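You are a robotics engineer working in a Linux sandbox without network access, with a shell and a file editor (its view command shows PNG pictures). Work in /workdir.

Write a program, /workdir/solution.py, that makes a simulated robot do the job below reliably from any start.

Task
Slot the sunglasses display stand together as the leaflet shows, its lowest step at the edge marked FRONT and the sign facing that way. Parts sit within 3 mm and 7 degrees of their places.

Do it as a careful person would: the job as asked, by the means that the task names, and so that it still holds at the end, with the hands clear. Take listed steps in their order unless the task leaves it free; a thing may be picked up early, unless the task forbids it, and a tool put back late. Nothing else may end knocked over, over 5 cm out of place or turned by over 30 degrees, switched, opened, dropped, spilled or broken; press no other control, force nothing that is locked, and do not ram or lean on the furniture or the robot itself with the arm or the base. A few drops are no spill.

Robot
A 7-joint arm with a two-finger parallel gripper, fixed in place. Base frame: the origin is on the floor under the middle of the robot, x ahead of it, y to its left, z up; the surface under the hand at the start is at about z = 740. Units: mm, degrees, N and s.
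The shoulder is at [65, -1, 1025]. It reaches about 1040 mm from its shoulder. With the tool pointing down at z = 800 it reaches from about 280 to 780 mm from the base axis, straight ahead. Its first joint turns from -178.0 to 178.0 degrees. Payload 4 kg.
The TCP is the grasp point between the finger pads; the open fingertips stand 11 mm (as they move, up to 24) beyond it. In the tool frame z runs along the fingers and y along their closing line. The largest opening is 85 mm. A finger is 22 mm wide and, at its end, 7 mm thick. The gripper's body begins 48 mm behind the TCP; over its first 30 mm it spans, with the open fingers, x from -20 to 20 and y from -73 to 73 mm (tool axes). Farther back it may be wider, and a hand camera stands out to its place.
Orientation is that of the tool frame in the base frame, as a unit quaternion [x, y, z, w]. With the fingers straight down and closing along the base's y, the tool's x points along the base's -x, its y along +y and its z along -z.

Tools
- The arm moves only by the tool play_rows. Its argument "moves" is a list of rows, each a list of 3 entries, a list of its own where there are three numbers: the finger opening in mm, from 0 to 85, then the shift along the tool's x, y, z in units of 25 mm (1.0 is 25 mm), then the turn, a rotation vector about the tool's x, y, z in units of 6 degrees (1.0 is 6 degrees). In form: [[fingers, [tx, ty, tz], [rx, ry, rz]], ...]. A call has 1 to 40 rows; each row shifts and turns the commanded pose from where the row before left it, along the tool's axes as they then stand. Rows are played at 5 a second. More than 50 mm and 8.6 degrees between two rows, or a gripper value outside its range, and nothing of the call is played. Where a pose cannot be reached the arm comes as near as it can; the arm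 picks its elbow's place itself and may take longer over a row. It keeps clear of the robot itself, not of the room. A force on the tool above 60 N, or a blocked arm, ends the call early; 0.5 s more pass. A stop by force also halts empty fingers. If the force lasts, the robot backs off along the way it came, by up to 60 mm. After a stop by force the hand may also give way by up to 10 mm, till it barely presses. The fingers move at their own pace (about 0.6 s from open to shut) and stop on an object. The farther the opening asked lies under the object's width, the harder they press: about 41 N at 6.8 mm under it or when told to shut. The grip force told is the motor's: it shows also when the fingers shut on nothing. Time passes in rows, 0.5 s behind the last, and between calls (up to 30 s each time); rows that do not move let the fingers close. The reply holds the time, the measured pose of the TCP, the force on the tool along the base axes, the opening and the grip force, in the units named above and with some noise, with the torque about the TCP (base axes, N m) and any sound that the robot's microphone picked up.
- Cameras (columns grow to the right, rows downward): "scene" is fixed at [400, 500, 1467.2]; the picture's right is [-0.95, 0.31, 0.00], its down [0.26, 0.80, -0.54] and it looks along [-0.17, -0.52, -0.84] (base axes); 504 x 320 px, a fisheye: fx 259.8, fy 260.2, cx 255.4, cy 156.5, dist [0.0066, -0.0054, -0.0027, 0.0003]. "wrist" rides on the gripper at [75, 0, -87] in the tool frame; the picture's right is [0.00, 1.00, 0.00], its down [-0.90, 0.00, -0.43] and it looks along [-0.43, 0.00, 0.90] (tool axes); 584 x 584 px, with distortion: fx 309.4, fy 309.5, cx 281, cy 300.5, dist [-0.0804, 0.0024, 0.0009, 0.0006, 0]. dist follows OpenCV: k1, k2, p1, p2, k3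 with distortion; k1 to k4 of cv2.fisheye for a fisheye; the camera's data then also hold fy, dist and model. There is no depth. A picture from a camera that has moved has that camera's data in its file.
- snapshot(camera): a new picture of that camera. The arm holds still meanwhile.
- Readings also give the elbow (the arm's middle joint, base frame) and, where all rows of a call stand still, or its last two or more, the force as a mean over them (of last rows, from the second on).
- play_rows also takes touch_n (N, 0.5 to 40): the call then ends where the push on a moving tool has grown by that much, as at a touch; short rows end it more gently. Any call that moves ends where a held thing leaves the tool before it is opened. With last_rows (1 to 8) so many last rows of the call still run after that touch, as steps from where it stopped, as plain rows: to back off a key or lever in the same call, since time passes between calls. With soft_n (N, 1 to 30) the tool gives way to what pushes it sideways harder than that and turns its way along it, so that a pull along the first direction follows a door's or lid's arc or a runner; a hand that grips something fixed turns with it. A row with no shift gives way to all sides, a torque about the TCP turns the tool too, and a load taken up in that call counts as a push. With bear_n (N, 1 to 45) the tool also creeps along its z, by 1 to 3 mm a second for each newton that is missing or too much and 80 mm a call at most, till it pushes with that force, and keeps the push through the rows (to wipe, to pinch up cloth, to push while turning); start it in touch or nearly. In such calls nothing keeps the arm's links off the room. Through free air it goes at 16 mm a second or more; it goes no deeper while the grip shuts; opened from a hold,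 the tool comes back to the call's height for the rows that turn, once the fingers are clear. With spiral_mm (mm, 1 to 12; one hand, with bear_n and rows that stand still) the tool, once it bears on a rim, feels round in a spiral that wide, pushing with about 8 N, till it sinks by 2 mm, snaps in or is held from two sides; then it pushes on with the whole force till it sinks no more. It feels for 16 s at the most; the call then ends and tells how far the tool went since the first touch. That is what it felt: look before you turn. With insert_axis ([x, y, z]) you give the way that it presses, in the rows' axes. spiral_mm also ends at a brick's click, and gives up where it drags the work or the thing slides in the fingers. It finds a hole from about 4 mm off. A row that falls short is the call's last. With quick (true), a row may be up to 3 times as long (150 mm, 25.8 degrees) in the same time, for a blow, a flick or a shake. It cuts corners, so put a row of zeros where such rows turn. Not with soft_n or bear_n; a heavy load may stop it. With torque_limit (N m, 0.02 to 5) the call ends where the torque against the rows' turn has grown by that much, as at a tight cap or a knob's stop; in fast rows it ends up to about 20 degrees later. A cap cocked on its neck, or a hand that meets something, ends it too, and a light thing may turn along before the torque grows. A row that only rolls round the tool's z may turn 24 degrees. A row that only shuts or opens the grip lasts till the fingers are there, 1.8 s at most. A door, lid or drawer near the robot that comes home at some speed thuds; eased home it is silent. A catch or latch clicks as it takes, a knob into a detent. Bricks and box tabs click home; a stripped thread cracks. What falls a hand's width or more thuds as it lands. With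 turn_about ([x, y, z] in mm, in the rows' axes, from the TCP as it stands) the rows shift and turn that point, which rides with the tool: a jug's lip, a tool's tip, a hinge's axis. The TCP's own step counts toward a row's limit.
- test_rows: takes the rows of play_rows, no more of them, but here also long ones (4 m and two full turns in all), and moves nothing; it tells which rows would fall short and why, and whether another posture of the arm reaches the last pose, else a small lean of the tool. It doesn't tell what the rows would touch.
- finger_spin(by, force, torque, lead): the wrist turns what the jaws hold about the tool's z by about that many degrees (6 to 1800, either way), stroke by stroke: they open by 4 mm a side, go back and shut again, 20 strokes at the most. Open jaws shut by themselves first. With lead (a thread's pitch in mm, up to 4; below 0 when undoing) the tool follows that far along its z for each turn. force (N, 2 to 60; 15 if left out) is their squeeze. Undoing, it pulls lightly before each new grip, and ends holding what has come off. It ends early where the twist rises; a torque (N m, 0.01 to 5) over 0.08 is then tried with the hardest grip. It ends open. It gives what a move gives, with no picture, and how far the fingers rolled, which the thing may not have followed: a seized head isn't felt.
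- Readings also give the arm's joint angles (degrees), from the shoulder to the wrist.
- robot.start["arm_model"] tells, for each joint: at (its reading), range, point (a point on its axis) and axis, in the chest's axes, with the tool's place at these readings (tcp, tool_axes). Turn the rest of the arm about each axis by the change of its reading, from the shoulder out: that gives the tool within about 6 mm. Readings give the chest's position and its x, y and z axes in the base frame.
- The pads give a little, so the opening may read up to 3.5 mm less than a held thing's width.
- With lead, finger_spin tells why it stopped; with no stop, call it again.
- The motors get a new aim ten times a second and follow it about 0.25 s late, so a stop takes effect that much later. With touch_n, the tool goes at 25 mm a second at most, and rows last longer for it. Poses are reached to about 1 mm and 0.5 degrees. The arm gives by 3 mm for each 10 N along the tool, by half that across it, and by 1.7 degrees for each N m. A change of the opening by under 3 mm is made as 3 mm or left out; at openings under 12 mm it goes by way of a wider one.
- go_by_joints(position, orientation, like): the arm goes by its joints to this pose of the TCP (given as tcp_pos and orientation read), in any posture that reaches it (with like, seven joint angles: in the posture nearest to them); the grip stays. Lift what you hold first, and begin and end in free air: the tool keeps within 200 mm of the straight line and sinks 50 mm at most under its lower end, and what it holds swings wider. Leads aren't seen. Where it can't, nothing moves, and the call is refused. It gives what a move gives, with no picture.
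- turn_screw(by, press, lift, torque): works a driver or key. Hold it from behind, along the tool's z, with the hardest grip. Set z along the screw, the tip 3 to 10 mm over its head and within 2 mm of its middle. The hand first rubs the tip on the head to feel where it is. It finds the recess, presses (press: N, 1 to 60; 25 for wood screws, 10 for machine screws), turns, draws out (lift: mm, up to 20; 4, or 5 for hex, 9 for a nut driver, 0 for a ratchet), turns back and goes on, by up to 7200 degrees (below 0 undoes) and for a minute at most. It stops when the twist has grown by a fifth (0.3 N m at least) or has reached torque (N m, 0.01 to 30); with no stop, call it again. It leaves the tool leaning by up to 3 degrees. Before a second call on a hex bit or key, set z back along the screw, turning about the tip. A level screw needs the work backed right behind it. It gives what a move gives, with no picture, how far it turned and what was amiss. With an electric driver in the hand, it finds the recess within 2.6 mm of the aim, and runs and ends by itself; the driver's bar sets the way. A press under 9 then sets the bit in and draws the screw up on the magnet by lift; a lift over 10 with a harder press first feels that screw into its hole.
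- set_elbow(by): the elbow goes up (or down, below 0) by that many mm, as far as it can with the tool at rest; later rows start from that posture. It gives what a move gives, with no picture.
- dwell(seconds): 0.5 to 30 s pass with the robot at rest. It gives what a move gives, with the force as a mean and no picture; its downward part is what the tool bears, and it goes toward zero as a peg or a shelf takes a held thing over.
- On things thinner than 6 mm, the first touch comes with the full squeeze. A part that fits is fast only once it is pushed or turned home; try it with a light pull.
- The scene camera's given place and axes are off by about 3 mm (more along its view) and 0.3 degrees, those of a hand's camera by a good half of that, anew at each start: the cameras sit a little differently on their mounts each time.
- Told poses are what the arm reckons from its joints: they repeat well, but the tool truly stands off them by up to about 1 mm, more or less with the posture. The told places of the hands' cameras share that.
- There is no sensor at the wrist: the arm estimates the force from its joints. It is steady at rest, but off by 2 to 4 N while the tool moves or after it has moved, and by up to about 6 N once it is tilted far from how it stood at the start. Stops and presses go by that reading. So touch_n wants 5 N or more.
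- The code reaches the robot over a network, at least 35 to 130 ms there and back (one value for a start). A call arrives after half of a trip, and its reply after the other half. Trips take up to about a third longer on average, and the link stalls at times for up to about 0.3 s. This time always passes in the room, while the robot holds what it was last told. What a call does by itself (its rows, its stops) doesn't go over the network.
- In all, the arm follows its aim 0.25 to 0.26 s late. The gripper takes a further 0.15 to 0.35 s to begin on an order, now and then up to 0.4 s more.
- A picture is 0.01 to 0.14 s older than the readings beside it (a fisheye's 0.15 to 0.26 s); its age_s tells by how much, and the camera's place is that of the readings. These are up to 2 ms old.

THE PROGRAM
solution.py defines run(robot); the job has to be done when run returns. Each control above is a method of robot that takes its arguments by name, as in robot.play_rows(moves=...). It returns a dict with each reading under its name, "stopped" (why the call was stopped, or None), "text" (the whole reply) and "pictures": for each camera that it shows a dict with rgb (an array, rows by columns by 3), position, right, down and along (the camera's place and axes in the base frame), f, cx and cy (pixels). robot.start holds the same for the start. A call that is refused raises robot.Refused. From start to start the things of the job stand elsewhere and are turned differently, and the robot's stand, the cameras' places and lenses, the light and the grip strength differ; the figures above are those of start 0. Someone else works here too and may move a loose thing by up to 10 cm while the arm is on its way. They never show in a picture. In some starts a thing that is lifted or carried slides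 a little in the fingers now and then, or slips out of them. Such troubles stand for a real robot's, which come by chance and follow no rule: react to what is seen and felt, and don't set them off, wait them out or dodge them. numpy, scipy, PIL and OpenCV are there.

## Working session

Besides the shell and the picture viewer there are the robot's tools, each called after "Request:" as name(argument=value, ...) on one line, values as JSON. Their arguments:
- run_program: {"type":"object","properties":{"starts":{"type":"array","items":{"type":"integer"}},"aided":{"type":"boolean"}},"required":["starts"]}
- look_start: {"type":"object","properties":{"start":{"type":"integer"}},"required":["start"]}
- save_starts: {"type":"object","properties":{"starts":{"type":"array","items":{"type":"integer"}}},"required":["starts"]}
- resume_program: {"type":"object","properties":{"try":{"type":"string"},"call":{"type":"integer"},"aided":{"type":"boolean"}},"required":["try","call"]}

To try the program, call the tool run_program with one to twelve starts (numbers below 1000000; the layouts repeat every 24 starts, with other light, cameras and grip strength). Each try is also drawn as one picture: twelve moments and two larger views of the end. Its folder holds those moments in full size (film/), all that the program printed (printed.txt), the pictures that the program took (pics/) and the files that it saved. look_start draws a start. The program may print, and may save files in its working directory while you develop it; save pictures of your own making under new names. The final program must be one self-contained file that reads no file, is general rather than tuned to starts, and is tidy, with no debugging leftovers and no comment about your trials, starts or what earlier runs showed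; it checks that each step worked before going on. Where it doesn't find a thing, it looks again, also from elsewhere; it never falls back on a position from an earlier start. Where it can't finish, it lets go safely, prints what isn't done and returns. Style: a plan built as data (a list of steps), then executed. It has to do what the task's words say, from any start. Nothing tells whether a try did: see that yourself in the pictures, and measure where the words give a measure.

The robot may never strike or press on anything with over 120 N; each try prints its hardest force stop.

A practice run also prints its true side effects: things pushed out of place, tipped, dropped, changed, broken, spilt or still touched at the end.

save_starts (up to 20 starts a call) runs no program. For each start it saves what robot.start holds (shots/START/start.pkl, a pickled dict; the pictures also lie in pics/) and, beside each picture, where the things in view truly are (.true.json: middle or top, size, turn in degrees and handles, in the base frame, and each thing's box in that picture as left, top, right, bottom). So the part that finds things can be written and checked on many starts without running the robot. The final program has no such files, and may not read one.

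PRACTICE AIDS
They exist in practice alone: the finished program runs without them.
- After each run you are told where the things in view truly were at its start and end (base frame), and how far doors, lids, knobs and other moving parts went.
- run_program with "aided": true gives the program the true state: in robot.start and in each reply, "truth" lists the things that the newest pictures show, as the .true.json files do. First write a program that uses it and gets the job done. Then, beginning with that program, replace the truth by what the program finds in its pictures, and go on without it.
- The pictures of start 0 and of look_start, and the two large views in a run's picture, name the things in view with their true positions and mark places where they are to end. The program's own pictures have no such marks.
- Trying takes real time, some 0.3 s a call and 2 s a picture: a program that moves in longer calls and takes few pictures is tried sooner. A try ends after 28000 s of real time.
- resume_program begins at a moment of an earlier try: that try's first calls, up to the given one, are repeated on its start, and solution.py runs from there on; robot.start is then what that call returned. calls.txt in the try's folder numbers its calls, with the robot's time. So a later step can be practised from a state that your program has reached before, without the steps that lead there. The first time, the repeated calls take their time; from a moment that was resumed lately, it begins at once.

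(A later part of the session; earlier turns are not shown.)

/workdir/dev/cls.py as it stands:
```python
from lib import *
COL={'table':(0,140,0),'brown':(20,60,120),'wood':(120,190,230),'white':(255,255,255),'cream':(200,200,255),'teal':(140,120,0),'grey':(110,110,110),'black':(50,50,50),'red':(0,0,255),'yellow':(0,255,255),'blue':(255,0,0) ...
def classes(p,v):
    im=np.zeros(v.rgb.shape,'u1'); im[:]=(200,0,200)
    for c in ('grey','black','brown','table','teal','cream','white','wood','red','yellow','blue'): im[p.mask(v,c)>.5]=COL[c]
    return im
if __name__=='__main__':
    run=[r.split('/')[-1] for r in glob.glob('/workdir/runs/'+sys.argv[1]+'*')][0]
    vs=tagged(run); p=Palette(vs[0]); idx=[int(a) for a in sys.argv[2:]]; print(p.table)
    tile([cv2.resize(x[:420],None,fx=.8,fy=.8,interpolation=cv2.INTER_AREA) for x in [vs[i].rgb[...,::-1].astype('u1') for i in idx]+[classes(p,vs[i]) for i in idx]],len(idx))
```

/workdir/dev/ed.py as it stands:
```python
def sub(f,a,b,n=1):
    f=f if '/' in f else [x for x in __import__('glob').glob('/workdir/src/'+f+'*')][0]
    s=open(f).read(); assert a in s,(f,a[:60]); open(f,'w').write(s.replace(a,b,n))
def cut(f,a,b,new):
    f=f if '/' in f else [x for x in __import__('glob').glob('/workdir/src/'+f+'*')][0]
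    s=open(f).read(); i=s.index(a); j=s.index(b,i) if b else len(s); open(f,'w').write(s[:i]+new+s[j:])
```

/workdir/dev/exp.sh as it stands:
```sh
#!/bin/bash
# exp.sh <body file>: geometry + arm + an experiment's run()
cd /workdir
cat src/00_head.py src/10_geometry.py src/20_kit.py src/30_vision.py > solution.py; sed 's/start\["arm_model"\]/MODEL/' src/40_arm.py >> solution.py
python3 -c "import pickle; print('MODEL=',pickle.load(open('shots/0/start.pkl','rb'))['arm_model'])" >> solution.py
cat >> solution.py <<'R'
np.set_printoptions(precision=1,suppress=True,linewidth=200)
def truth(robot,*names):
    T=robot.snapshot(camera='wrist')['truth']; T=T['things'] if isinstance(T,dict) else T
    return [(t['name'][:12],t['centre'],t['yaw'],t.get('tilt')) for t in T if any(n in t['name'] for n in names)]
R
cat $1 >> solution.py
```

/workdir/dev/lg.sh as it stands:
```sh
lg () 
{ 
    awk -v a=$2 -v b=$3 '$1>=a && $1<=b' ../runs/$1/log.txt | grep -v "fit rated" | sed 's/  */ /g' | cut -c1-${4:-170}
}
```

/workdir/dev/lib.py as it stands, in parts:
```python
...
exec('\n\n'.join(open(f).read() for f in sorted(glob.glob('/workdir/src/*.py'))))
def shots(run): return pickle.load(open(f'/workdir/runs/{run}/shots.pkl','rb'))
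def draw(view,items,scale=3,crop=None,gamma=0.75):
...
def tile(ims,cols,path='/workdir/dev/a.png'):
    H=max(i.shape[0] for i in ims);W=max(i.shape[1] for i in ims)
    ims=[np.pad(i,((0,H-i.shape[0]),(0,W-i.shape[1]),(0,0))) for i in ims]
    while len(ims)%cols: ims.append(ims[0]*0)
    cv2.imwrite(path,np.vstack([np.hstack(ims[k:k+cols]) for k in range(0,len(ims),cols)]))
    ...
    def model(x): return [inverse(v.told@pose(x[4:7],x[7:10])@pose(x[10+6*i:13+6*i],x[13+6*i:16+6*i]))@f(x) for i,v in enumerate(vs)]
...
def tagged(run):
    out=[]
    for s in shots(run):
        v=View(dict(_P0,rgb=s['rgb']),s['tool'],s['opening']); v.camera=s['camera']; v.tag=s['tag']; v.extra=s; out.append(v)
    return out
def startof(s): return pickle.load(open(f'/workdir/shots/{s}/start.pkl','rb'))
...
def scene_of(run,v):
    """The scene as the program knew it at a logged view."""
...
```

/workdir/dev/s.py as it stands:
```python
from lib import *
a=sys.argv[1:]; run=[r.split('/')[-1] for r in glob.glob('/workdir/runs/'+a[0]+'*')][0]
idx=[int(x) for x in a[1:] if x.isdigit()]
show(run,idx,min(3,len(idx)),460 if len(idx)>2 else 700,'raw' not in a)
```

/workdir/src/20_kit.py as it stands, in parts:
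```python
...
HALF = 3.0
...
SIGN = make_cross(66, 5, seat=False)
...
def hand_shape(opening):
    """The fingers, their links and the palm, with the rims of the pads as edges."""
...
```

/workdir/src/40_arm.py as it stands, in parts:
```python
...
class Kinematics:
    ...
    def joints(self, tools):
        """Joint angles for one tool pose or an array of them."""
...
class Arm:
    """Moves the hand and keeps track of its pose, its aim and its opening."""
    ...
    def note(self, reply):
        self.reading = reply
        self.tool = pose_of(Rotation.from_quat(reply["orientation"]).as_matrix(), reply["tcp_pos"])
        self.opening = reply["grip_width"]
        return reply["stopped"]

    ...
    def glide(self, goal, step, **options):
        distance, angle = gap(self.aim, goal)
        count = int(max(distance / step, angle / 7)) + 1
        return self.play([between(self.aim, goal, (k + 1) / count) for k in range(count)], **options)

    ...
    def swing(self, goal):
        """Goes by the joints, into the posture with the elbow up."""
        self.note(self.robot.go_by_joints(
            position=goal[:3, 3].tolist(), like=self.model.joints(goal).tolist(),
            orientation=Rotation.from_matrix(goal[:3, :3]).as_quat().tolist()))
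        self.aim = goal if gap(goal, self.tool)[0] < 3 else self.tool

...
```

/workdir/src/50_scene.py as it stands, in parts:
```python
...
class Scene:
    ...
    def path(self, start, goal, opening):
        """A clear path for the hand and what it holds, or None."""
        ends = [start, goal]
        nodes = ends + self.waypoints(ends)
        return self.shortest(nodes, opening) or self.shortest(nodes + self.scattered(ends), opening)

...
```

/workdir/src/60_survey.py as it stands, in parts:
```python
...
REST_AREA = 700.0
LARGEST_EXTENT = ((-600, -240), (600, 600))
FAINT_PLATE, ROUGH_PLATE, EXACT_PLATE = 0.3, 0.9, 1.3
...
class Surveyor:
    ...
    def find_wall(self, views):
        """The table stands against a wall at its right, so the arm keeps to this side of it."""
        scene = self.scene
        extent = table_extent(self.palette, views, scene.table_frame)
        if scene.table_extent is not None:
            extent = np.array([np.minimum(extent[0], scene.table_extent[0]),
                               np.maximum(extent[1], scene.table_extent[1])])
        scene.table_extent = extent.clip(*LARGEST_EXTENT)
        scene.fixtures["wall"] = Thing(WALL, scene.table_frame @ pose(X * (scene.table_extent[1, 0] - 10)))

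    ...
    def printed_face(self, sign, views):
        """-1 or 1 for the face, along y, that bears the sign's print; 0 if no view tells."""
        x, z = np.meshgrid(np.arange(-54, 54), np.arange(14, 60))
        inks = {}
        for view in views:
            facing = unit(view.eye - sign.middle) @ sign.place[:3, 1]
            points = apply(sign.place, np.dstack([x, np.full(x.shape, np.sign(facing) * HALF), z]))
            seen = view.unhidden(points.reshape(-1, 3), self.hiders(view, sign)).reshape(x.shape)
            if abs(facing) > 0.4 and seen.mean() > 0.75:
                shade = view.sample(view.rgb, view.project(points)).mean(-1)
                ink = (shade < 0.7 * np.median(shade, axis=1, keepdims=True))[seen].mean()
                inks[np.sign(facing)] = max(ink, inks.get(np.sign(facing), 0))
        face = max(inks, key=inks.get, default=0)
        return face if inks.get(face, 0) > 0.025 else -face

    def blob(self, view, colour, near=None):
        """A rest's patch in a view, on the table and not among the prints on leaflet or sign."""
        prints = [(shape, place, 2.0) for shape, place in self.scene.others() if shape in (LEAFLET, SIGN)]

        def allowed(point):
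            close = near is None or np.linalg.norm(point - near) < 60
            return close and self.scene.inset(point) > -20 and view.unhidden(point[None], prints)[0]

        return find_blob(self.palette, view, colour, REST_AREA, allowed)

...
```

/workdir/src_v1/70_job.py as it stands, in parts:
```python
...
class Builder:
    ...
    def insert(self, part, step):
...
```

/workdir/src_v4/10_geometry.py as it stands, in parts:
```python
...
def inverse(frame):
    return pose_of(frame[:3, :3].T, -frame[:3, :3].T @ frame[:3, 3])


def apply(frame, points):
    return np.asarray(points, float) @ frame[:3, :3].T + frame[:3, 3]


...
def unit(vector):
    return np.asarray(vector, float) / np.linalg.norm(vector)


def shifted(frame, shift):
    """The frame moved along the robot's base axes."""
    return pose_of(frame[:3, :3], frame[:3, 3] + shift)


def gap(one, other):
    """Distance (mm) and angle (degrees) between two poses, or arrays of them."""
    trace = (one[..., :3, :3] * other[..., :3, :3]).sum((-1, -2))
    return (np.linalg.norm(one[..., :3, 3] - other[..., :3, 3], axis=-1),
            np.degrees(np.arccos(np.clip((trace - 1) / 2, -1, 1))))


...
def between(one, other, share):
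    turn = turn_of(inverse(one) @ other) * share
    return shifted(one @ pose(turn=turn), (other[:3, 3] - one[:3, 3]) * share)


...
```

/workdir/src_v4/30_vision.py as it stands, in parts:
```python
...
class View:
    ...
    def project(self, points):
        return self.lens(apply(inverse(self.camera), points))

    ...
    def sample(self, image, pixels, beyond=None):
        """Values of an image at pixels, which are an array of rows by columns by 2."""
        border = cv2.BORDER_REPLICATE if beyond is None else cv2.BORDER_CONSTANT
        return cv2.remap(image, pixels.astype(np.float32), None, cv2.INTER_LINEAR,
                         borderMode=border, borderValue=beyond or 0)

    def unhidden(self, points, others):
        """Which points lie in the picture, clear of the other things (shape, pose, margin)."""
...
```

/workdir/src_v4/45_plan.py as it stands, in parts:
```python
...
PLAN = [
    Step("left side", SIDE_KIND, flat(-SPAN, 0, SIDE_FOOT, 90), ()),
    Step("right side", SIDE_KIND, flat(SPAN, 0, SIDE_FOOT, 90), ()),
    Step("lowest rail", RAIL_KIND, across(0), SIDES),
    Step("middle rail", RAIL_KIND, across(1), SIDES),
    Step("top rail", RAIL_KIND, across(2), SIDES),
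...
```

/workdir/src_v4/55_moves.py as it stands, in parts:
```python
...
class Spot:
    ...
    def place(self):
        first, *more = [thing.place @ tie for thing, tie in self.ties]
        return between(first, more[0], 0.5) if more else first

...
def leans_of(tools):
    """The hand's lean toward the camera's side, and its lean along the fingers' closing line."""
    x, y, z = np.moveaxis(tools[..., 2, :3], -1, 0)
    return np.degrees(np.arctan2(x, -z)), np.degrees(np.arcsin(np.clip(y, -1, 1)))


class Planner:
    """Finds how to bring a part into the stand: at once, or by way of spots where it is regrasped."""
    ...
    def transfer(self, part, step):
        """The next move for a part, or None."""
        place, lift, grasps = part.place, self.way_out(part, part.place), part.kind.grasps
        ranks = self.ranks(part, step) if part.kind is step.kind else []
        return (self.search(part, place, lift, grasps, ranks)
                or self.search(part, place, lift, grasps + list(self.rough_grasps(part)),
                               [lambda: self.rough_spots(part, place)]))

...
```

View /workdir/dev/a.png

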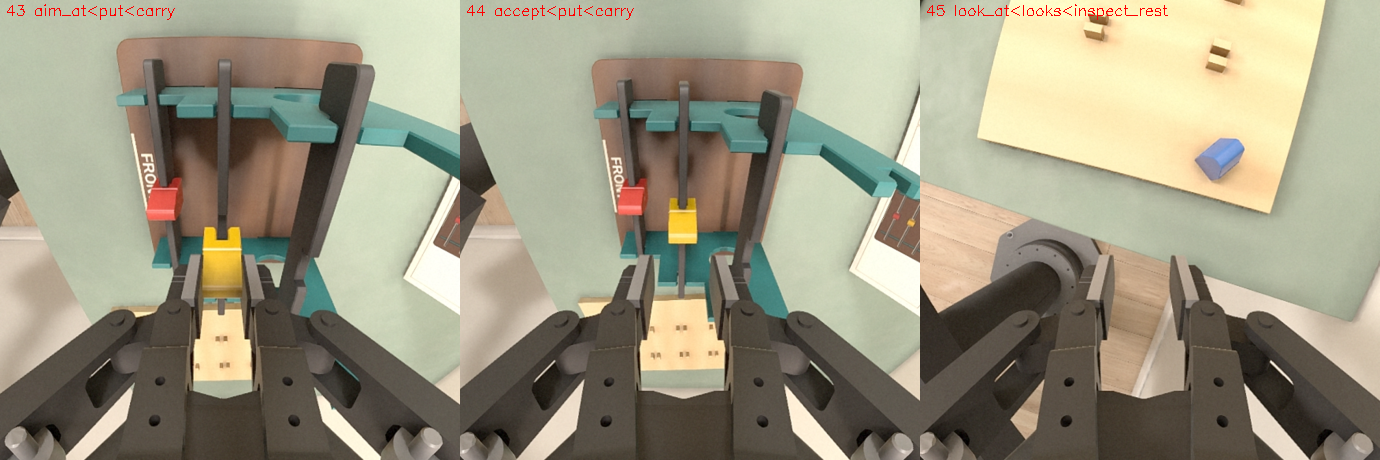

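```bash
cd /workdir/dev; sed -i "s#run=\[r.split('/')\[-1\] for r in glob.glob('/workdir/runs/'+a\[0\]+'\*')\]\[0\]#run=a[0]#" s.py; sed -i "s#run=\[r.split.*#run=sys.argv[1]#" cls.py; . lg.sh; lg 026_start1 360 405 | grep "look\|settle\|transfer"; python3 s.py 026_start1 39 40 44 45 49 50 raw
```

```text
 363.8 look#37 aim_at<put<carry
 375.3 look#38 accept<put<carry
 383.1 look#39 look_at<looks<inspect_plate
 386.5 look#40 look_at<looks<inspect_plate
 386.5 settle sign True [143.3 614.5 784.4] up [-0. 0.01 1. ]
 386.5 transfer sign lean [-6. -0.] > [-6. 0.] w 6 18 tcp in part [ 1. 0. 61.] lift [ 0. 0. 32.] to stand [487. 495. 889.] up [0. 0. 1.]
 395.8 look#41 take<carry<advance
```

View /workdir/dev/a.png

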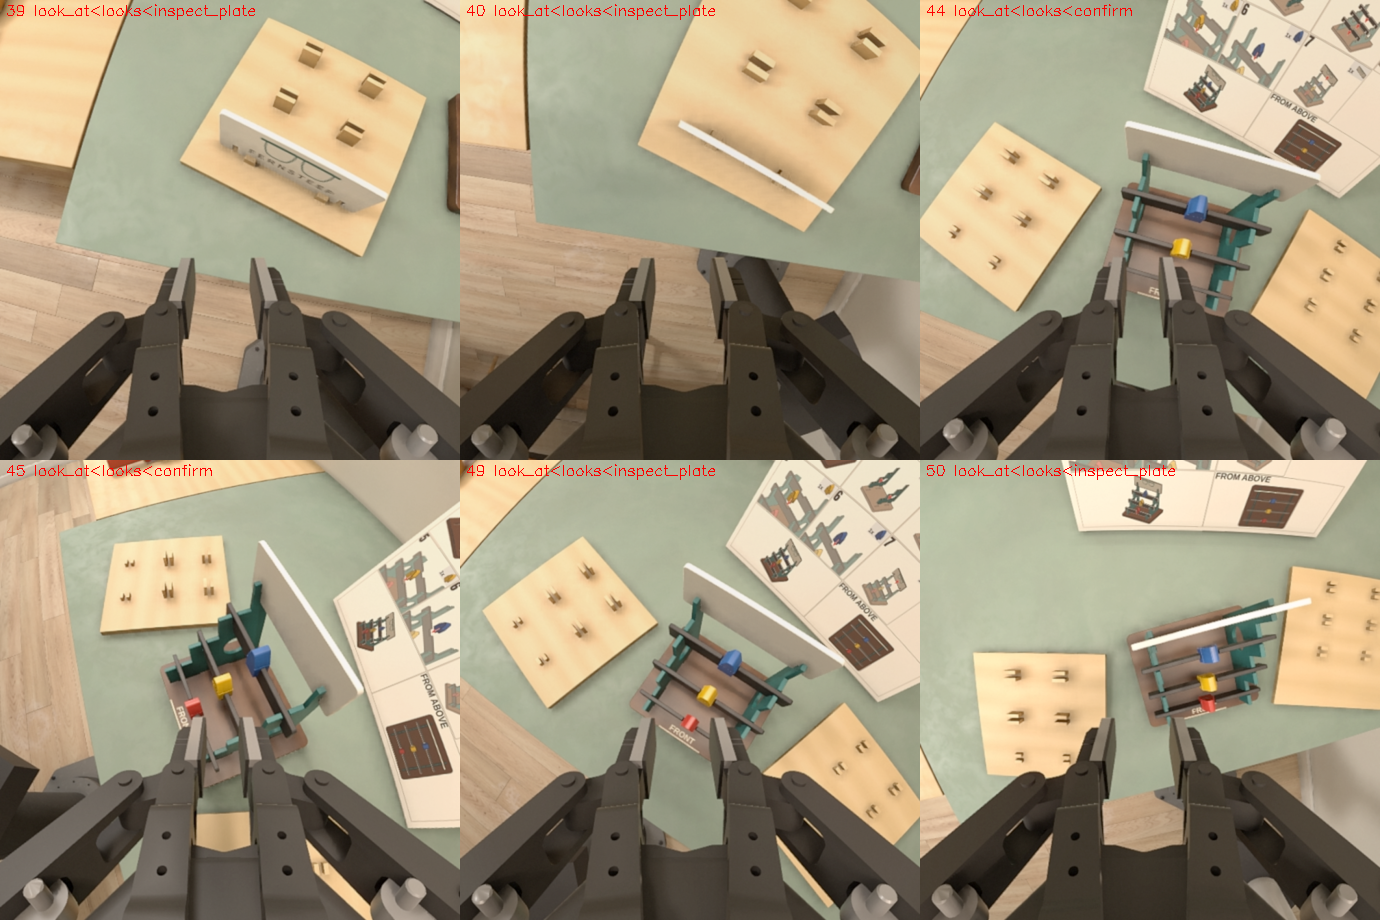

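```bash
cd /workdir/dev; cat > t.py <<'E'
from lib import *
import os
from scipy.ndimage import median_filter
x, z = np.meshgrid(np.arange(-54, 54), np.arange(14, 60)); out=[]
for d in sorted(glob.glob('/workdir/runs/02[16]*')+glob.glob('/workdir/runs/013*')):
  run=d.split('/')[-1]
  if not os.path.exists(d+'/shots.pkl'): continue
  vs=tagged(run); n=0
  for i,v in list(enumerate(vs))[::-1]:
    if 'things' not in v.extra or not ('confirm' in v.tag or 'inspect_plate' in v.tag or 'survey' in v.tag): continue
    S=[t for t in v.extra['things'] if t[0]=='SIGN']
    if not S: continue
    P=S[0][1]; mid=apply(P,SIGN.middle); facing = unit(v.eye - mid) @ P[:3, 1]
    if abs(facing)<.4 or np.linalg.norm(v.eye-mid)>520 or n>5: continue
    points = apply(P, np.dstack([x, np.full(x.shape, np.sign(facing) * HALF), z]))
    hid=[(globals()[t[0]],t[1],.8) for t in v.extra['things'] if t[0]!='SIGN' and len(globals()[t[0]].points)]+[(hand_shape(round(v.opening)),v.tool,2)]
    seen = v.unhidden(points.reshape(-1, 3), hid).reshape(x.shape)
    if seen.mean()<.75: continue
    shade = v.sample(v.rgb, v.project(points)).mean(-1); n+=1
    ink = (shade < 0.7 * np.median(shade, axis=1, keepdims=True))[seen].mean()
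    sm=cv2.GaussianBlur(shade,(0,0),.7); close=cv2.morphologyEx(sm,cv2.MORPH_CLOSE,np.ones((9,9)))
    dip=(1-sm/close)[seen]
    out.append((np.percentile(dip,88),ink,run,i,np.linalg.norm(v.eye-mid),shade))
out.sort(key=lambda o:o[0]); ims=[]
for o in out:
    im=cv2.cvtColor(cv2.resize(np.clip(o[5][::-1]*170/np.median(o[5]),0,255).astype('u1'),(140,60)),cv2.COLOR_GRAY2BGR); im=np.pad(im,((14,0),(0,0),(0,0)))
    cv2.putText(im,'%.3f %.2f %d %s'%(o[0],o[1],o[4],o[2].split('start')[1]),(0,11),0,.38,(0,255,255)); ims.append(im)
tile(ims,10)
E
python3 t.py
```

```text
(no output)
```

View /workdir/dev/a.png

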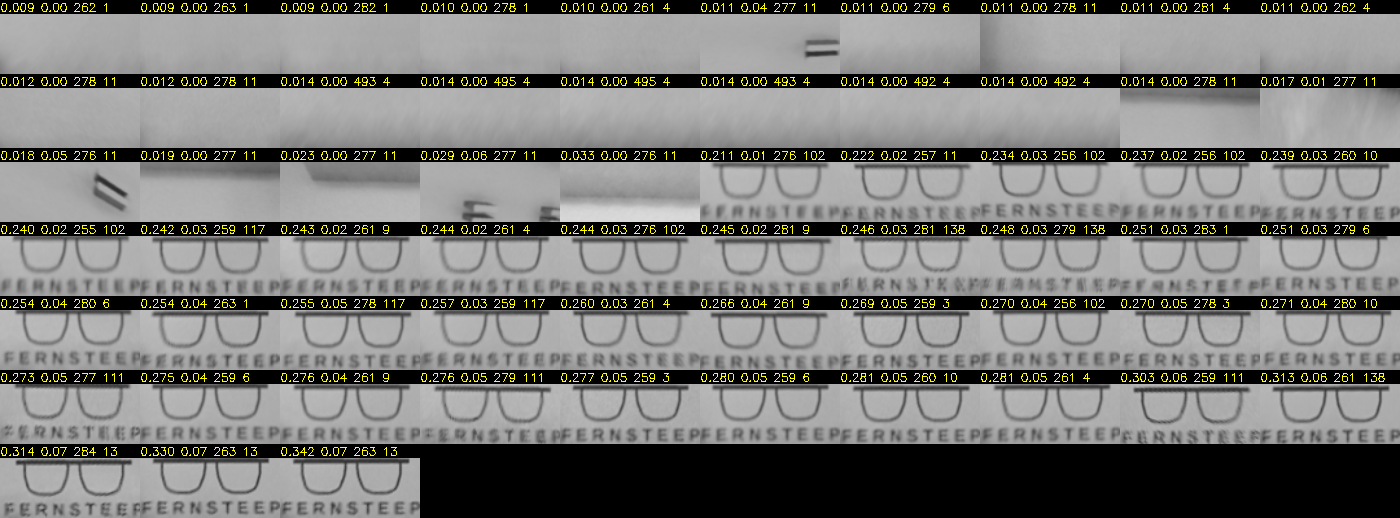

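```bash
cd /workdir/dev; cat > e1.py <<'E'
from ed import *
cut('60','''                shade = view.sample(view.rgb, view.project(points)).mean(-1)''','''    def blob(''','''                shade = cv2.GaussianBlur(view.sample(view.rgb, view.project(points)).mean(-1), (0, 0), 0.7)
                ink = np.percentile((1 - shade / cv2.morphologyEx(shade, cv2.MORPH_CLOSE, np.ones((9, 9))))[seen], 88)
                inks[np.sign(facing)] = max(ink, inks.get(np.sign(facing), 0))
        face = max(inks, key=inks.get, default=0)
        return face if inks.get(face, 0) > 0.08 else -face

''')
sub('60','LARGEST_EXTENT = ((-600, -240), (600, 600))','# The least and the most that the table may reach from the base: left and front, right and back.\nEXTENT_BOUNDS = (((-600, -240), (560, 200)), ((-400, -150), (600, 600)))')
sub('60','extent.clip(*LARGEST_EXTENT)','extent.clip(*EXTENT_BOUNDS)')
E
python3 e1.py; . lg.sh; lg 026_start4 60 162 | grep -v "went"; grep -h "fit shows_home SIDE" ../runs/026*/log.txt | awk '$1<200' | sed 's/  */ /g' | cut -c1-90 | head -30
```

```text
 62.4 play glide<feel<take 11 z 915.0 aim 914.1 F [1.4, 1.3, -0.3] w 39.5 0.0 []
 63.8 grip 0 -> 24.9 20.6
 65.8 play glide<feel<lift 6 z 946.7 aim 946.1 F [0.2, -0.5, -2.0] w 24.9 20.8 []
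 65.8 took True
 87.8 look#8 aim_at<put<carry
 87.8 fit hold [-0.02 0.39 -0.06 0.04 0.07 -0.22] 354 0.82 0.64
 87.8 fit hold [ 0.16 0.4 -0.97 0.18 0.14 -0.2 ] 353 0.84 0.63
 87.8 fit hold [ 0.24 0.4 -1.12 0.2 0.13 -0.19] 353 0.84 0.63
 87.8 hold [-0.02 0.39 -0.06] [ 0.04 0.07 -0.22]
 87.8 fit measure_spot BASE 1 [ 1.06 1.18 0. 0. 0. -0.04] 205 0.99 0.98 ok
 92.4 play glide<feel<lower 15 stopped in row 12: the force on the tool changed by as much as was ask z 908.9 aim 897.0 F [1.4, 0.8, 0.2] w 24.9 20.8 []
 93.7 play glide<lower<put 3 z 909.0 aim 904.8 F [-0.4, -1.6, 6.2] w 24.9 20.3 []
 94.7 play glide<lower<put 2 z 908.9 aim 908.3 F [0.5, -0.5, 2.2] w 24.9 20.6 []
 94.7 lower True above home -0.1
 96.0 grip 40 -> 40.1 0.1
 99.2 look#9 accept<put<carry
 99.2 fit shows_home BASE 2 [ 0.09 -0.78 0. 0. 0. 0.32] 541 0.87 0.81 ok
 99.2 fit shows_home SIDE 1 [ 0.09 -0.15 1.3 -0.2 -0.37 -0.48] 329 0.88 0.85 ok
 99.2 DONE left side
 99.2 transfer right side lean [25. -0.] > [25. 0.] w 24 40 tcp in part [ 66. -1. 162.] lift [ 0. 0. 32.] to stand [385. 364. 747.] up [0. 0. 1.]
 100.5 grip 40 -> 40.1 0.2
 105.1 look#10 take<carry<advance
 105.1 fit take SIDE 1 [ 0.09 0.33 0.02 -0.22 0.05 -0.28] 290 0.92 0.46 ok
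 109.0 play glide<feel<take 11 z 913.9 aim 913.8 F [1.6, 0.2, -0.8] w 40.1 0.1 []
 110.2 grip 0 -> 24.9 21.1
 112.1 play glide<feel<lift 6 z 945.8 aim 945.8 F [1.7, 0.8, -0.9] w 24.9 20.5 []
 112.1 took True
 127.6 look#11 aim_at<put<carry
 127.6 fit hold [-0.05 0.38 -0.13 0.22 0.17 -0.02] 250 0.84 0.67
 127.6 fit hold [ 0.9 0.45 -1.41 0.01 0.05 -0.11] 248 0.85 0.64
 127.6 fit hold [ 1.22 0.48 -1.82 -0.06 0.01 -0.14] 248 0.85 0.64
 127.6 hold [-0.05 0.38 -0.13] [ 0.22 0.17 -0.02]
 127.6 fit measure_spot BASE 2 [ 0.07 -0.22 0. 0. 0. -0.46] 498 0.89 0.83 ok
 130.8 play glide<feel<lower 14 stopped in row 5: the force on the tool changed by as much as was aske z 919.7 aim 896.4 F [0.7, 0.7, 0.9] w 24.9 20.6 []
 132.1 play glide<lower<put 3 z 919.6 aim 915.7 F [0.8, 0.3, 6.9] w 24.9 20.5 []
 133.1 play glide<lower<put 2 z 919.7 aim 918.9 F [1.4, 1.0, 3.3] w 24.9 20.4 []
 133.1 lower False above home 11.3
 135.2 look#12 aim_at<put<carry
 135.2 fit hold [ 0.11 -0.1 -0.02 0.13 0.05 0.14] 249 0.84 0.7
 135.2 fit hold [ 1.19 -0.04 -1.36 -0.08 -0.08 0.02] 251 0.88 0.74
 135.2 fit hold [ 1.53 -0.01 -1.79 -0.15 -0.12 -0.02] 250 0.87 0.7
 135.2 hold [ 1.19 -0.04 -1.36] [-0.08 -0.08 0.02]
 135.2 fit measure_spot BASE 2 [0.04 0.08 0. 0. 0. 0.12] 490 0.9 0.86 ok
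 139.5 play glide<feel<lower 14 stopped in row 10: the force on the tool changed by as much as was ask z 908.5 aim 894.7 F [1.3, 0.3, 0.5] w 24.9 21.1 []
 140.8 play glide<lower<put 3 z 908.5 aim 904.5 F [0.5, -0.8, 7.1] w 24.9 20.8 []
 141.9 play glide<lower<put 2 z 908.5 aim 907.8 F [1.1, 0.0, 2.7] w 24.9 21.5 []
 141.9 lower True above home 1.8
 143.1 grip 40 -> 40.1 0.0
 146.4 look#13 accept<put<carry
 146.4 fit shows_home BASE 3 [ 0.12 -0.11 0. 0. 0. -0.1 ] 809 0.68 0.55 ok
 146.4 fit shows_home SIDE 1 [-0.39 -0.39 0.05 -0.47 -0.05 -1.17] 287 0.57 0.21 BAD
 146.4 NOT shown home right side 1
 150.4 look#14 look_at<looks<confirm
 150.4 fit shows_home BASE 3 [ 0.22 -1.44 0. 0. 0. -0.07] 949 0.51 0.38 BAD
 150.4 fit shows_home SIDE 1 [-0.2 5.2 -0.5 -3.87 0.36 0.45] 435 0.88 0.76 ok
 150.4 NOT shown home right side 1
 161.4 look#15 look_at<looks<confirm
 161.4 fit shows_home BASE 3 [-0.91 -0.03 0. 0. 0. 0.39] 728 0.55 0.39 BAD
 161.4 fit shows_home SIDE 1 [-0.07 1.42 0.38 -0.24 0.33 -1.96] 405 0.35 0.29 BAD
 161.4 NOT shown home right side 1
 161.4 TROUBLE accept<put<carry<advance the side does not sit in its place
 84.5 fit shows_home SIDE 1 [ 0.18 -0.02 0.95 -0.32 -0.05 -0.06] 307 0.92 0.65 ok
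 125.9 fit shows_home SIDE 1 [-0.3 0.02 0.44 -0.15 0.24 0.1 ] 207 0.89 0.67 ok
 80.1 fit shows_home SIDE 1 [ 0.07 -0.02 0.97 0.13 0.14 0.25] 291 0.75 0.68 ok
 123.7 fit shows_home SIDE 1 [-1.71 0.02 0.73 -0.37 0.31 -0.16] 214 0.54 0.25 BAD
 127.3 fit shows_home SIDE 1 [ 0.35 0.24 0.26 -0.83 0. -2.23] 401 0.5 0.04 BAD
 131.0 fit shows_home SIDE 1 [ 1.55 -4.65 -1.34 3.26 0.39 0.15] 316 0.91 0.78 ok
 146.1 fit shows_home SIDE 1 [-0.16 -0.35 0.87 0.2 -0.57 -0.13] 662 0.84 0.74 ok
 197.5 fit shows_home SIDE 1 [-0.33 0.66 0.62 1.6 -0.11 1.51] 231 0.86 0.81 ok
 87.2 fit shows_home SIDE 1 [ 0.01 -0.2 0.57 0.04 -0.06 -0.09] 367 0.88 0.82 ok
 122.9 fit shows_home SIDE 1 [-0.13 -0.15 0.97 0.72 0.2 0.83] 287 0.81 0.71 ok
 79.1 fit shows_home SIDE 1 [-0.02 -0.25 0.9 0.13 0.28 -0.18] 290 0.73 0.7 ok
 109.1 fit shows_home SIDE 1 [0.15 0.15 0.83 0. 0.18 0.14] 179 0.92 0.68 ok
 86.2 fit shows_home SIDE 1 [-0.06 0.02 0.33 -0.27 0.38 -0.03] 206 0.86 0.69 ok
 127.7 fit shows_home SIDE 1 [-0.45 0.06 0.31 -0.05 0.24 0.2 ] 202 0.87 0.67 ok
 76.8 fit shows_home SIDE 1 [ 0.01 0.01 1.18 -0.59 -0.1 -0.42] 308 0.94 0.79 ok
 120.2 fit shows_home SIDE 1 [-0.14 -0.05 -0.16 0.07 -0.06 -0.08] 772 0.89 0.84 ok
 156.9 fit shows_home SIDE 1 [ 0.02 0.43 1.83 -0.28 -0.22 0.18] 330 0.92 0.88 ok
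 99.2 fit shows_home SIDE 1 [ 0.09 -0.15 1.3 -0.2 -0.37 -0.48] 329 0.88 0.85 ok
 146.4 fit shows_home SIDE 1 [-0.39 -0.39 0.05 -0.47 -0.05 -1.17] 287 0.57 0.21 BAD
 150.4 fit shows_home SIDE 1 [-0.2 5.2 -0.5 -3.87 0.36 0.45] 435 0.88 0.76 ok
 161.4 fit shows_home SIDE 1 [-0.07 1.42 0.38 -0.24 0.33 -1.96] 405 0.35 0.29 BAD
 178.8 fit shows_home SIDE 1 [ 0.01 -0.12 -0.76 0.23 0.12 0.15] 782 0.89 0.82 ok
```

```bash
cd /workdir/dev; . lg.sh; lg 026_start11 340 470 200 | grep -v " fit "; echo ...; lg 026_start11 1130 1215 200 | grep -v " fit " | head -30
```

```text
 340.1 look#35 accept<put<carry
 340.1 DONE red nose rest
 347.4 went 2 [470. 158. 820.] q [ 42. 33. 10. 115. 29. 29. -97.] w 30.4
 347.4 look#36 look_at<looks<inspect_rest
 359.9 went 2 [423. 17. 825.] q [-27. 30. -21. 124. -13. 27. 94.] w 30.4
 359.9 look#37 look_at<looks<inspect_rest
 370.8 went 1 [536. 127. 843.] q [ 25. 38. 16. 94. -14. 50. -79.] w 30.4
 370.8 look#38 look_at<looks<inspect_rest
 370.8 settle yellow nose rest True [494.1 68.1 750.2] up [0. 1. 0.]
 370.8 transfer yellow nose rest lean [-40. -0.] > [50. 0.] w 22 31 tcp in part [ 0. 16. 27.] lift [ 0. 0. 32.] to table [636. -30. 740.] up [0. 0. 1.]
 373.3 grip 31 -> 30.4 0.2
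 378.0 went 1 [460. 38. 812.] q [ -32. 38. -15. 140. -121. 31. 3.] w 30.4
 378.0 look#39 take<carry<advance
 381.7 play glide<feel<take 11 z 766.0 aim 766.8 F [0.2, 1.7, -0.1] w 30.4 0.0 []
 382.9 grip 0 -> 22.0 27.7
 384.8 play glide<feel<lift 6 z 798.7 aim 798.8 F [1.0, 2.3, -1.3] w 22.0 27.5 []
 384.8 took True
 387.4 TROUBLE move<follow<travel<aim_at the hand did not get to its place
 387.4 unwinding [-48. 49. -52. 120. -94. -4. -28.]
 394.6 unwinding [ -72. 13. -152. 111. -143. -53. -54.]
 396.4 unwinding [ -72. 13. -152. 111. -143. -53. -53.]
 411.3 play glide<feel<let_down 102 z 930.0 aim 740.0 F [0.3, 2.4, 0.4] w 22.0 27.8 []
 413.3 grip 31 -> 31.1 0.1
 418.1 TROUBLE move<release<let_down<free_hand the hand did not get to its place
 420.3 play glide<free_hand<carry_out 5 z 956.1 aim 956.0 F [0.0, 1.7, -1.8] w 31.1 0.1 []
 421.1 grip 30 -> 31.1 0.0
 421.1 unwinding [ -52. 1. -134. 144. -101. -26. -112.]
 437.2 UNWOUND [57. 12. -4. 75. 1. 93. -1.]
 440.2 went 1 [ 178. 528. 1068.] q [ 63. 22. -14. 78. -3. 65. 28.] w 31.1
 440.2 look#40 look_at<survey<carry_out
 443.6 went 1 [ 362. 364. 1076.] q [51. 13. 1. 88. -1. 66. 2.] w 31.1
 443.6 look#41 look_at<survey<carry_out
 446.3 went 1 [ 487. 140. 1065.] q [ 31. 6. 15. 100. -2. 55. 2.] w 31.1
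 446.3 look#42 look_at<survey<carry_out
 446.3 survey [('base', [404.0, 413.0], -45), ('wall', [818.0, 0.0], -45), ('leaflet', [557.0, 490.0], -46), ('rail board', [580.0, 203.0], -48), ('side board', [136.0, 655.0], -64)] [('sign', [63.0, 
 446.3 slow survey 10.2
 463.3 went 1 [ 57. 463. 829.] q [ 91. 32. -7. 113. 25. 27. -56.] w 31.1
 463.3 look#43 look_at<looks<inspect_rest
...
1143.5 went 1 [ 368. 318. 1030.] q [ 2. 10. -21. 116. -51. 48. 100.] w 30.1
1143.5 look#110 look_at<looks<inspect_plate
1145.6 went 1 [ 349. 407. 1081.] q [50. 14. -1. 86. -6. 64. 22.] w 30.1
1145.6 look#111 look_at<looks<inspect_plate
1145.6 plate_places sign 2 [1.16, 1.16, 1.15] [450.8 460.2 922.1] [-0.01 0.02 1. ]
1145.6 slow plate_places 3.5
1145.6 settle sign False [450.8 460.2 922.1] up [-0.01 0.02 1. ]
1145.6 slow settle_plate 3.5
1151.8 went 1 [ 488. 352. 1081.] q [ 35. 23. 2. 74. -12. 69. 37.] w 30.1
1151.8 look#112 look_at<looks<inspect_plate
1151.8 plate_places sign 3 [1.43, 1.43, 1.43] [450.8 460.3 921.8] [-0.01 0.01 1. ]
1151.8 slow plate_places 4.7
1151.8 settle sign True [450.8 460.3 921.8] up [ 0.01 -0.01 1. ]
1151.8 slow settle_plate 4.9
1151.8 survey [('base', [404.0, 413.0], -45), ('wall', [818.0, 0.0], -45), ('leaflet', [556.0, 490.0], -46), ('rail board', [580.0, 203.0], -48), ('side board', [136.0, 655.0], -64)] [('sign', [451.0,
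1151.8 slow survey 99.3
1151.8 transfer sign lean [24. 1.] > [24. 0.] w 6 18 tcp in part [-5. 0. 60.] lift [ 0. 0. 32.] to stand [450. 461. 889.] up [0. 0. 1.]
1158.6 grip 18 -> 18.0 0.0
1161.9 went 1 [ 471. 438. 1003.] q [ 28. 46. -16. 52. -13. 85. 98.] w 18.0
1161.9 look#113 take<carry<advance
1166.5 play glide<feel<take 11 z 948.6 aim 948.7 F [0.3, 2.1, 0.4] w 18.0 0.0 []
1167.7 grip 0 -> 5.9 26.4
1169.6 play glide<feel<lift 6 z 981.0 aim 980.7 F [-0.3, -0.4, -2.1] w 5.9 26.8 []
1169.6 took True
1182.8 went 2 [446. 465. 988.] q [ 67. 49. 14. 48. 13. 90. -102.] w 5.9
1182.8 look#114 aim_at<put<carry
1182.8 hold [-0.09 -0.01 -0.01] [-0.04 -0.69 0.01]
1189.0 play glide<feel<lower 23 stopped in row 22: the force on the tool changed by as much as was ask z 948.0 aim 936.7 F [0.2, 2.4, 0.6] w 5.9 26.7 []
1190.2 play glide<lower<put 3 z 948.0 aim 943.9 F [-0.6, 1.2, 6.3] w 5.9 26.6 []
1191.2 play glide<lower<put 2 z 948.0 aim 947.3 F [-0.1, 2.4, 2.5] w 5.9 26.3 []
```

```bash
cd /workdir/dev; awk '{print}' ../runs/026_start11/calls.txt | grep -n "" | awk -F'[ :]+' '{print}' | grep -E " 38[0-9]\.| 39[0-9]\." | cut -c1-150 | head; python3 - <<'E'
import sys; sys.path.insert(0,'/workdir/dev')
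from lib import *
m=startof(11)['arm_model']; print(m['range'])
vs=tagged('026_start11'); v=vs[39]; sc=scene_of('026_start11',v); part=[p for p in sc.loose if p.kind.name.startswith('yel')][0]
print(sc.model.joints(v.tool))
g,lift,spot=Planner(sc).transfer(part,PLAN[6]); sc.loose.remove(part); sc.load=part; part.hold=inverse(g.hand)
a=shifted(part.place@g.hand,lift); P=sc.path(a,shifted(spot.place@g.hand,spot.rise),g.width)
for p in [a]+P: print(p[:3,3],np.round(leans_of(p)),sc.model.joints(p))
for k in range(11): print(sc.model.joints(between(a,P[0],k/10)).round())
print([p.round(4).tolist() for p in P])
E
```

```text
266:266 381.7 s play_rows
267:267 382.9 s play_rows
268:268 384.8 s play_rows
269:269 386.6 s play_rows
270:270 387.4 s play_rows
271:271 390.4 s play_rows
272:272 394.6 s play_rows
273:273 395.6 s play_rows
274:274 396.4 s play_rows
275:275 397.3 s play_rows
[[-175.0, 175.0], [-126.0, 126.0], [-175.0, 175.0], [2.0, 145.0], [-175.0, 175.0], [-117.0, 117.0], [-175.0, 175.0]]
[ -20.48   36.49    0.    140.41 -114.79   38.65   -4.45]
[488.93  63.53 798.73] [-40.  -0.] [ -13.45   39.37    0.    136.9  -121.54   37.8    -4.82]
[566.73  44.92 843.73] [-40.  -0.] [-13.45  35.01   0.   121.38 -93.6   31.56 -38.44]
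[642.88 -16.   788.84] [50.  0.] [  18.31   73.87    0.     45.43   39.88   92.98 -133.12]
[ -13.   39.    0.  137. -122.   38.   -5.]
[ -13.   39.    0.  135. -119.   37.   -8.]
[ -13.   38.    0.  134. -116.   36.  -11.]
[ -13.   37.    0.  132. -114.   35.  -15.]
[ -13.   37.    0.  131. -111.   34.  -18.]
[ -13.   36.    0.  129. -108.   33.  -21.]
[ -13.   36.    0.  128. -105.   33.  -25.]
[ -13.   36.    0.  126. -102.   32.  -28.]
[-13.  35.   0. 125. -99.  32. -32.]
[-13.  35.   0. 123. -96.  32. -35.]
[-13.  35.   0. 121. -94.  32. -38.]
[[[-0.5765, -0.6593, 0.4827, 566.7341], [-0.5068, 0.7519, 0.4216, 44.923], [-0.6409, -0.0016, -0.7676, 843.7283], [0.0, 0.0, 0.0, 1.0]], [[-0.1661, -0.966, -0.198, 642.8818], [-0.621, 0.2584, -0.74, -15.9961], [0.766, 0.0, -0.6428, 788.8433], [0.0, 0.0, 0.0, 1.0]]]
```

```bash
cd /workdir/dev; cat > e.py <<'E'
def run(robot):
    robot.start["chest position"]=robot.start.get("chest position",[0.1,-0.1,1024.8])
    arm=Arm(robot); arm.order=0
    def show(t): print(t,'%.1f'%arm.reading['clock'],np.round(arm.reading['joint angles']),arm.model.joints(arm.tool).round(),arm.tool[:3,3],arm.reading['elbow'])
    show('start')
    arm.note(robot.set_elbow(by=150)); show('elbow')
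    arm.note(robot.set_elbow(by=150)); show('elbow')
    try: arm.swing(arm.aim); show('swing0')
    except robot.Refused as e: print('refused',e)
    a=arm.aim; b=np.array([[-0.1661, -0.966, -0.198, 642.8818], [-0.621, 0.2584, -0.74, -15.9961], [0.766, 0.0, -0.6428, 828.8433], [0.0, 0.0, 0.0, 1.0]])
    b[:3,:3]=Rotation.from_matrix(b[:3,:3]).as_matrix(); m=shifted(a,(78,-18,45))
    for k in range(1,4): arm.glide(between(a,m,k/3),30); show('row')
    for k in range(1,5): arm.glide(between(m,b,k/12),30); show('row')
    for k in range(6,13,2):
        try: arm.swing(between(m,b,k/12)); show('swing'); print(gap(arm.tool,between(m,b,k/12)))
        except robot.Refused as e: print('refused',e)
    print(arm.reading['text'])
    for k in (10,8,6,4,2,0):
        try: arm.swing(between(m,b,k/12)); show('swing')
        except robot.Refused as e: print('refused',e)
    try: arm.swing(shifted(a,-20*Z)); show('swing low')
    except robot.Refused as e: print('refused',e)
E
./exp.sh dev/e.py
```

```text
(no output)
```

Request:
resume_program(try="026_start11", call=268, aided=true)

```text
start 11: the program ran to its end; ended at 418 s after 21 calls; force stops 0; side effects: display rest yellow is still touched; picture: runs/027_start11/film.png
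truly, at the start (base frame, mm): stepped side middle [143.0, 657.0, 838.0], turned -154.0 degrees; stepped side middle [215.0, 692.0, 838.0], turned -154.0 degrees; cross rail middle [567.0, 188.0, 767.0], turned -49.0 degrees; red nose rest middle [446.0, 193.0, 772.0], turned -176.0 degrees; cross rail middle [611.0, 227.0, 767.0], turned -49.0 degrees; yellow nose rest middle [496.0, 67.0, 750.0], turned 130.0 degrees; cross rail middle [654.0, 265.0, 767.0], turned -49.0 degrees; blue nose rest middle [498.0, 282.0, 772.0], turned 50.0 degrees; header sign middle [67.0, 619.0, 785.0], turned -64.0 degrees; display base middle [406.0, 413.0, 749.0], turned -45.0 degrees; right display stand parts board middle [582.0, 201.0, 751.0], turned -49.0 degrees
truly, at the end (base frame, mm): stepped side middle [456.0, 364.0, 832.0], turned -45.0 degrees; stepped side middle [356.0, 463.0, 832.0], turned -45.0 degrees; cross rail middle [366.0, 374.0, 786.0], turned -45.0 degrees; red nose rest middle [366.0, 374.0, 801.0], turned 135.0 degrees; cross rail middle [397.0, 404.0, 824.0], turned 135.0 degrees; yellow nose rest middle [495.0, 68.0, 762.0], turned 132.0 degrees; cross rail middle [428.0, 435.0, 862.0], turned 135.0 degrees; blue nose rest middle [498.0, 282.0, 772.0], turned 50.0 degrees; header sign middle [67.0, 619.0, 785.0], turned -64.0 degrees; right display stand parts board middle [583.0, 201.0, 751.0], turned -48.0 degrees; display base middle [406.0, 413.0, 749.0], turned -45.0 degrees
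5. -86.] [580.4  34.7 840.9] [294.9, -8.0, 1374.0]
row 394.4 [ 10.  35.  19. 105. -42.  33. -92.] [  -3.   35.    0.  104.  -23.   28. -108.] [586.3  29.8 840. ] [301.9, 36.0, 1366.9]
row 395.4 [  17.   38.   26.   99.  -33.   40. -100.] [   0.   37.    0.   98.   -7.   35. -122.] [593.   24.8 838.6] [312.9, 70.9, 1354.0]
swing 398.4 [   6.   42.   -0.   86.   11.   50. -136.] [   6.   42.    0.   86.   11.   50. -135.] [605.6  14.4 835.8] [343.0, 25.0, 1335.0]
(np.float64(0.5781871107176556), np.float64(0.17442922724270668))
swing 400.0 [  13.   50.    3.   73.   19.   66. -137.] [  11.   50.    0.   73.   22.   66. -139.] [618.    4.5 833.9] [377.0, 65.8, 1293.1]
(np.float64(0.32582977150651965), np.float64(0.11217749919563245))
swing 401.6 [  16.   60.    2.   59.   30.   81. -136.] [  15.   60.    0.   59.   31.   82. -137.] [630.3  -5.2 831.5] [410.9, 94.0, 1236.0]
(np.float64(0.6244960968653186), np.float64(0.23223195623307422))
swing 403.0 [  19.   70.    2.   46.   38.   95. -130.] [  18.   70.    0.   46.   40.   95. -131.] [643.2 -16.2 828.8] [436.9, 123.0, 1167.1]
(np.float64(0.3803962933573804), np.float64(0.3255297593089038))
clock: 403.0
tcp_pos: [643.2, -16.2, 828.8]
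orientation: [-0.552, 0.72, -0.255, -0.334]
force: [-1.9, 2.2, -0.8]
ft_torque: [-0.53, 0.21, -0.1]
grip_width: 22.0
finger_force: 28.4
joint angles: [18.9, 70.3, 2.5, 45.7, 37.9, 94.7, -130.0]
elbow: [436.9, 123.0, 1167.1]
chest position: [-0.0, -0.1, 1024.8]
chest axes: [[1.0, 0.0, 0.0], [0.0, 1.0, 0.0], [0.0, 0.0, 1.0]]
swing 404.5 [  15.   60.    0.   59.   30.   82. -136.] [  15.   60.    0.   59.   30.   82. -136.] [630.5  -5.3 831.5] [413.0, 89.9, 1234.9]
swing 406.0 [  10.   50.   -2.   72.   23.   67. -139.] [  11.   50.    0.   72.   22.   67. -138.] [618.2   4.1 834. ] [379.8, 52.0, 1292.9]
swing 407.6 [   6.   42.   -0.   86.   11.   50. -135.] [   6.   42.    0.   86.   11.   50. -135.] [604.8  14.8 836.5] [342.0, 24.0, 1335.8]
swing 409.3 [  -1.   36.   -2.   98.   -5.   34. -124.] [   0.   36.    0.   98.   -7.   34. -122.] [592.5  24.9 838.5] [310.1, -10.9, 1363.1]
swing 412.1 [ -6.  34.   0. 110. -46.  25. -86.] [ -6.  34.   0. 110. -46.  25. -86.] [580.1  35.5 841.1] [291.0, -31.0, 1374.9]
swing 415.3 [-14.  35.  -0. 121. -93.  32. -39.] [-13.  35.   0. 121. -93.  31. -40.] [567.8  45.2 843. ] [293.9, -62.0, 1369.0]
swing low 418.0 [ -14.   44.    0.  136. -124.   40.   -0.] [ -14.   43.    0.  136. -124.   40.   -1.] [490.1  63.7 778.3] [339.9, -73.9, 1329.8]
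```

```bash
cd /workdir; head -12 runs/027_start11/printed.txt | cut -c1-170
```

```text
start 384.8 [ -23.   40.  -13.  136. -128.   31.    3.] [ -13.   39.    0.  137. -121.   38.   -5.] [489.5  63.3 798.4] [307.9, -113.0, 1346.0]
elbow 385.7 [ -23.   40.  -13.  136. -128.   31.    3.] [ -13.   39.    0.  137. -121.   38.   -5.] [489.6  63.5 798.4] [307.9, -113.0, 1346.0]
elbow 386.6 [ -23.   40.  -13.  136. -128.   31.    3.] [ -13.   39.    0.  137. -121.   38.   -5.] [489.6  63.5 798.4] [307.9, -113.0, 1346.0]
swing0 388.0 [ -13.   39.    1.  137. -120.   38.   -6.] [ -14.   39.    0.  137. -121.   38.   -5.] [489.6  62.9 798.4] [319.1, -64.2, 1349.8]
row 389.2 [ -15.   37.   -1.  132. -113.   34.  -16.] [ -13.   37.    0.  132. -112.   34.  -16.] [515.8  57.2 813.7] [305.0, -70.0, 1360.0]
row 390.3 [ -16.   36.   -4.  126. -103.   30.  -27.] [ -14.   36.    0.  126. -102.   32.  -28.] [541.6  50.8 828.6] [295.8, -75.0, 1364.7]
row 391.3 [-17.  35.  -5. 121. -93.  29. -38.] [-13.  35.   0. 121. -93.  32. -39.] [567.2  45.7 843.5] [290.9, -75.9, 1367.9]
row 392.3 [-10.  34.   0. 116. -72.  26. -61.] [-10.  34.   0. 116. -72.  26. -61.] [574.3  40.1 843. ] [290.0, -45.0, 1375.0]
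row 393.3 [ -0.  34.   9. 110. -54.  28. -79.] [ -7.  34.   0. 110. -46.  25. -86.] [580.4  34.7 840.9] [294.9, -8.0, 1374.0]
row 394.4 [ 10.  35.  19. 105. -42.  33. -92.] [  -3.   35.    0.  104.  -23.   28. -108.] [586.3  29.8 840. ] [301.9, 36.0, 1366.9]
row 395.4 [  17.   38.   26.   99.  -33.   40. -100.] [   0.   37.    0.   98.   -7.   35. -122.] [593.   24.8 838.6] [312.9, 70.9, 1354.0]
swing 398.4 [   6.   42.   -0.   86.   11.   50. -136.] [   6.   42.    0.   86.   11.   50. -135.] [605.6  14.4 835.8] [343.0, 25.0, 1335.0]
```

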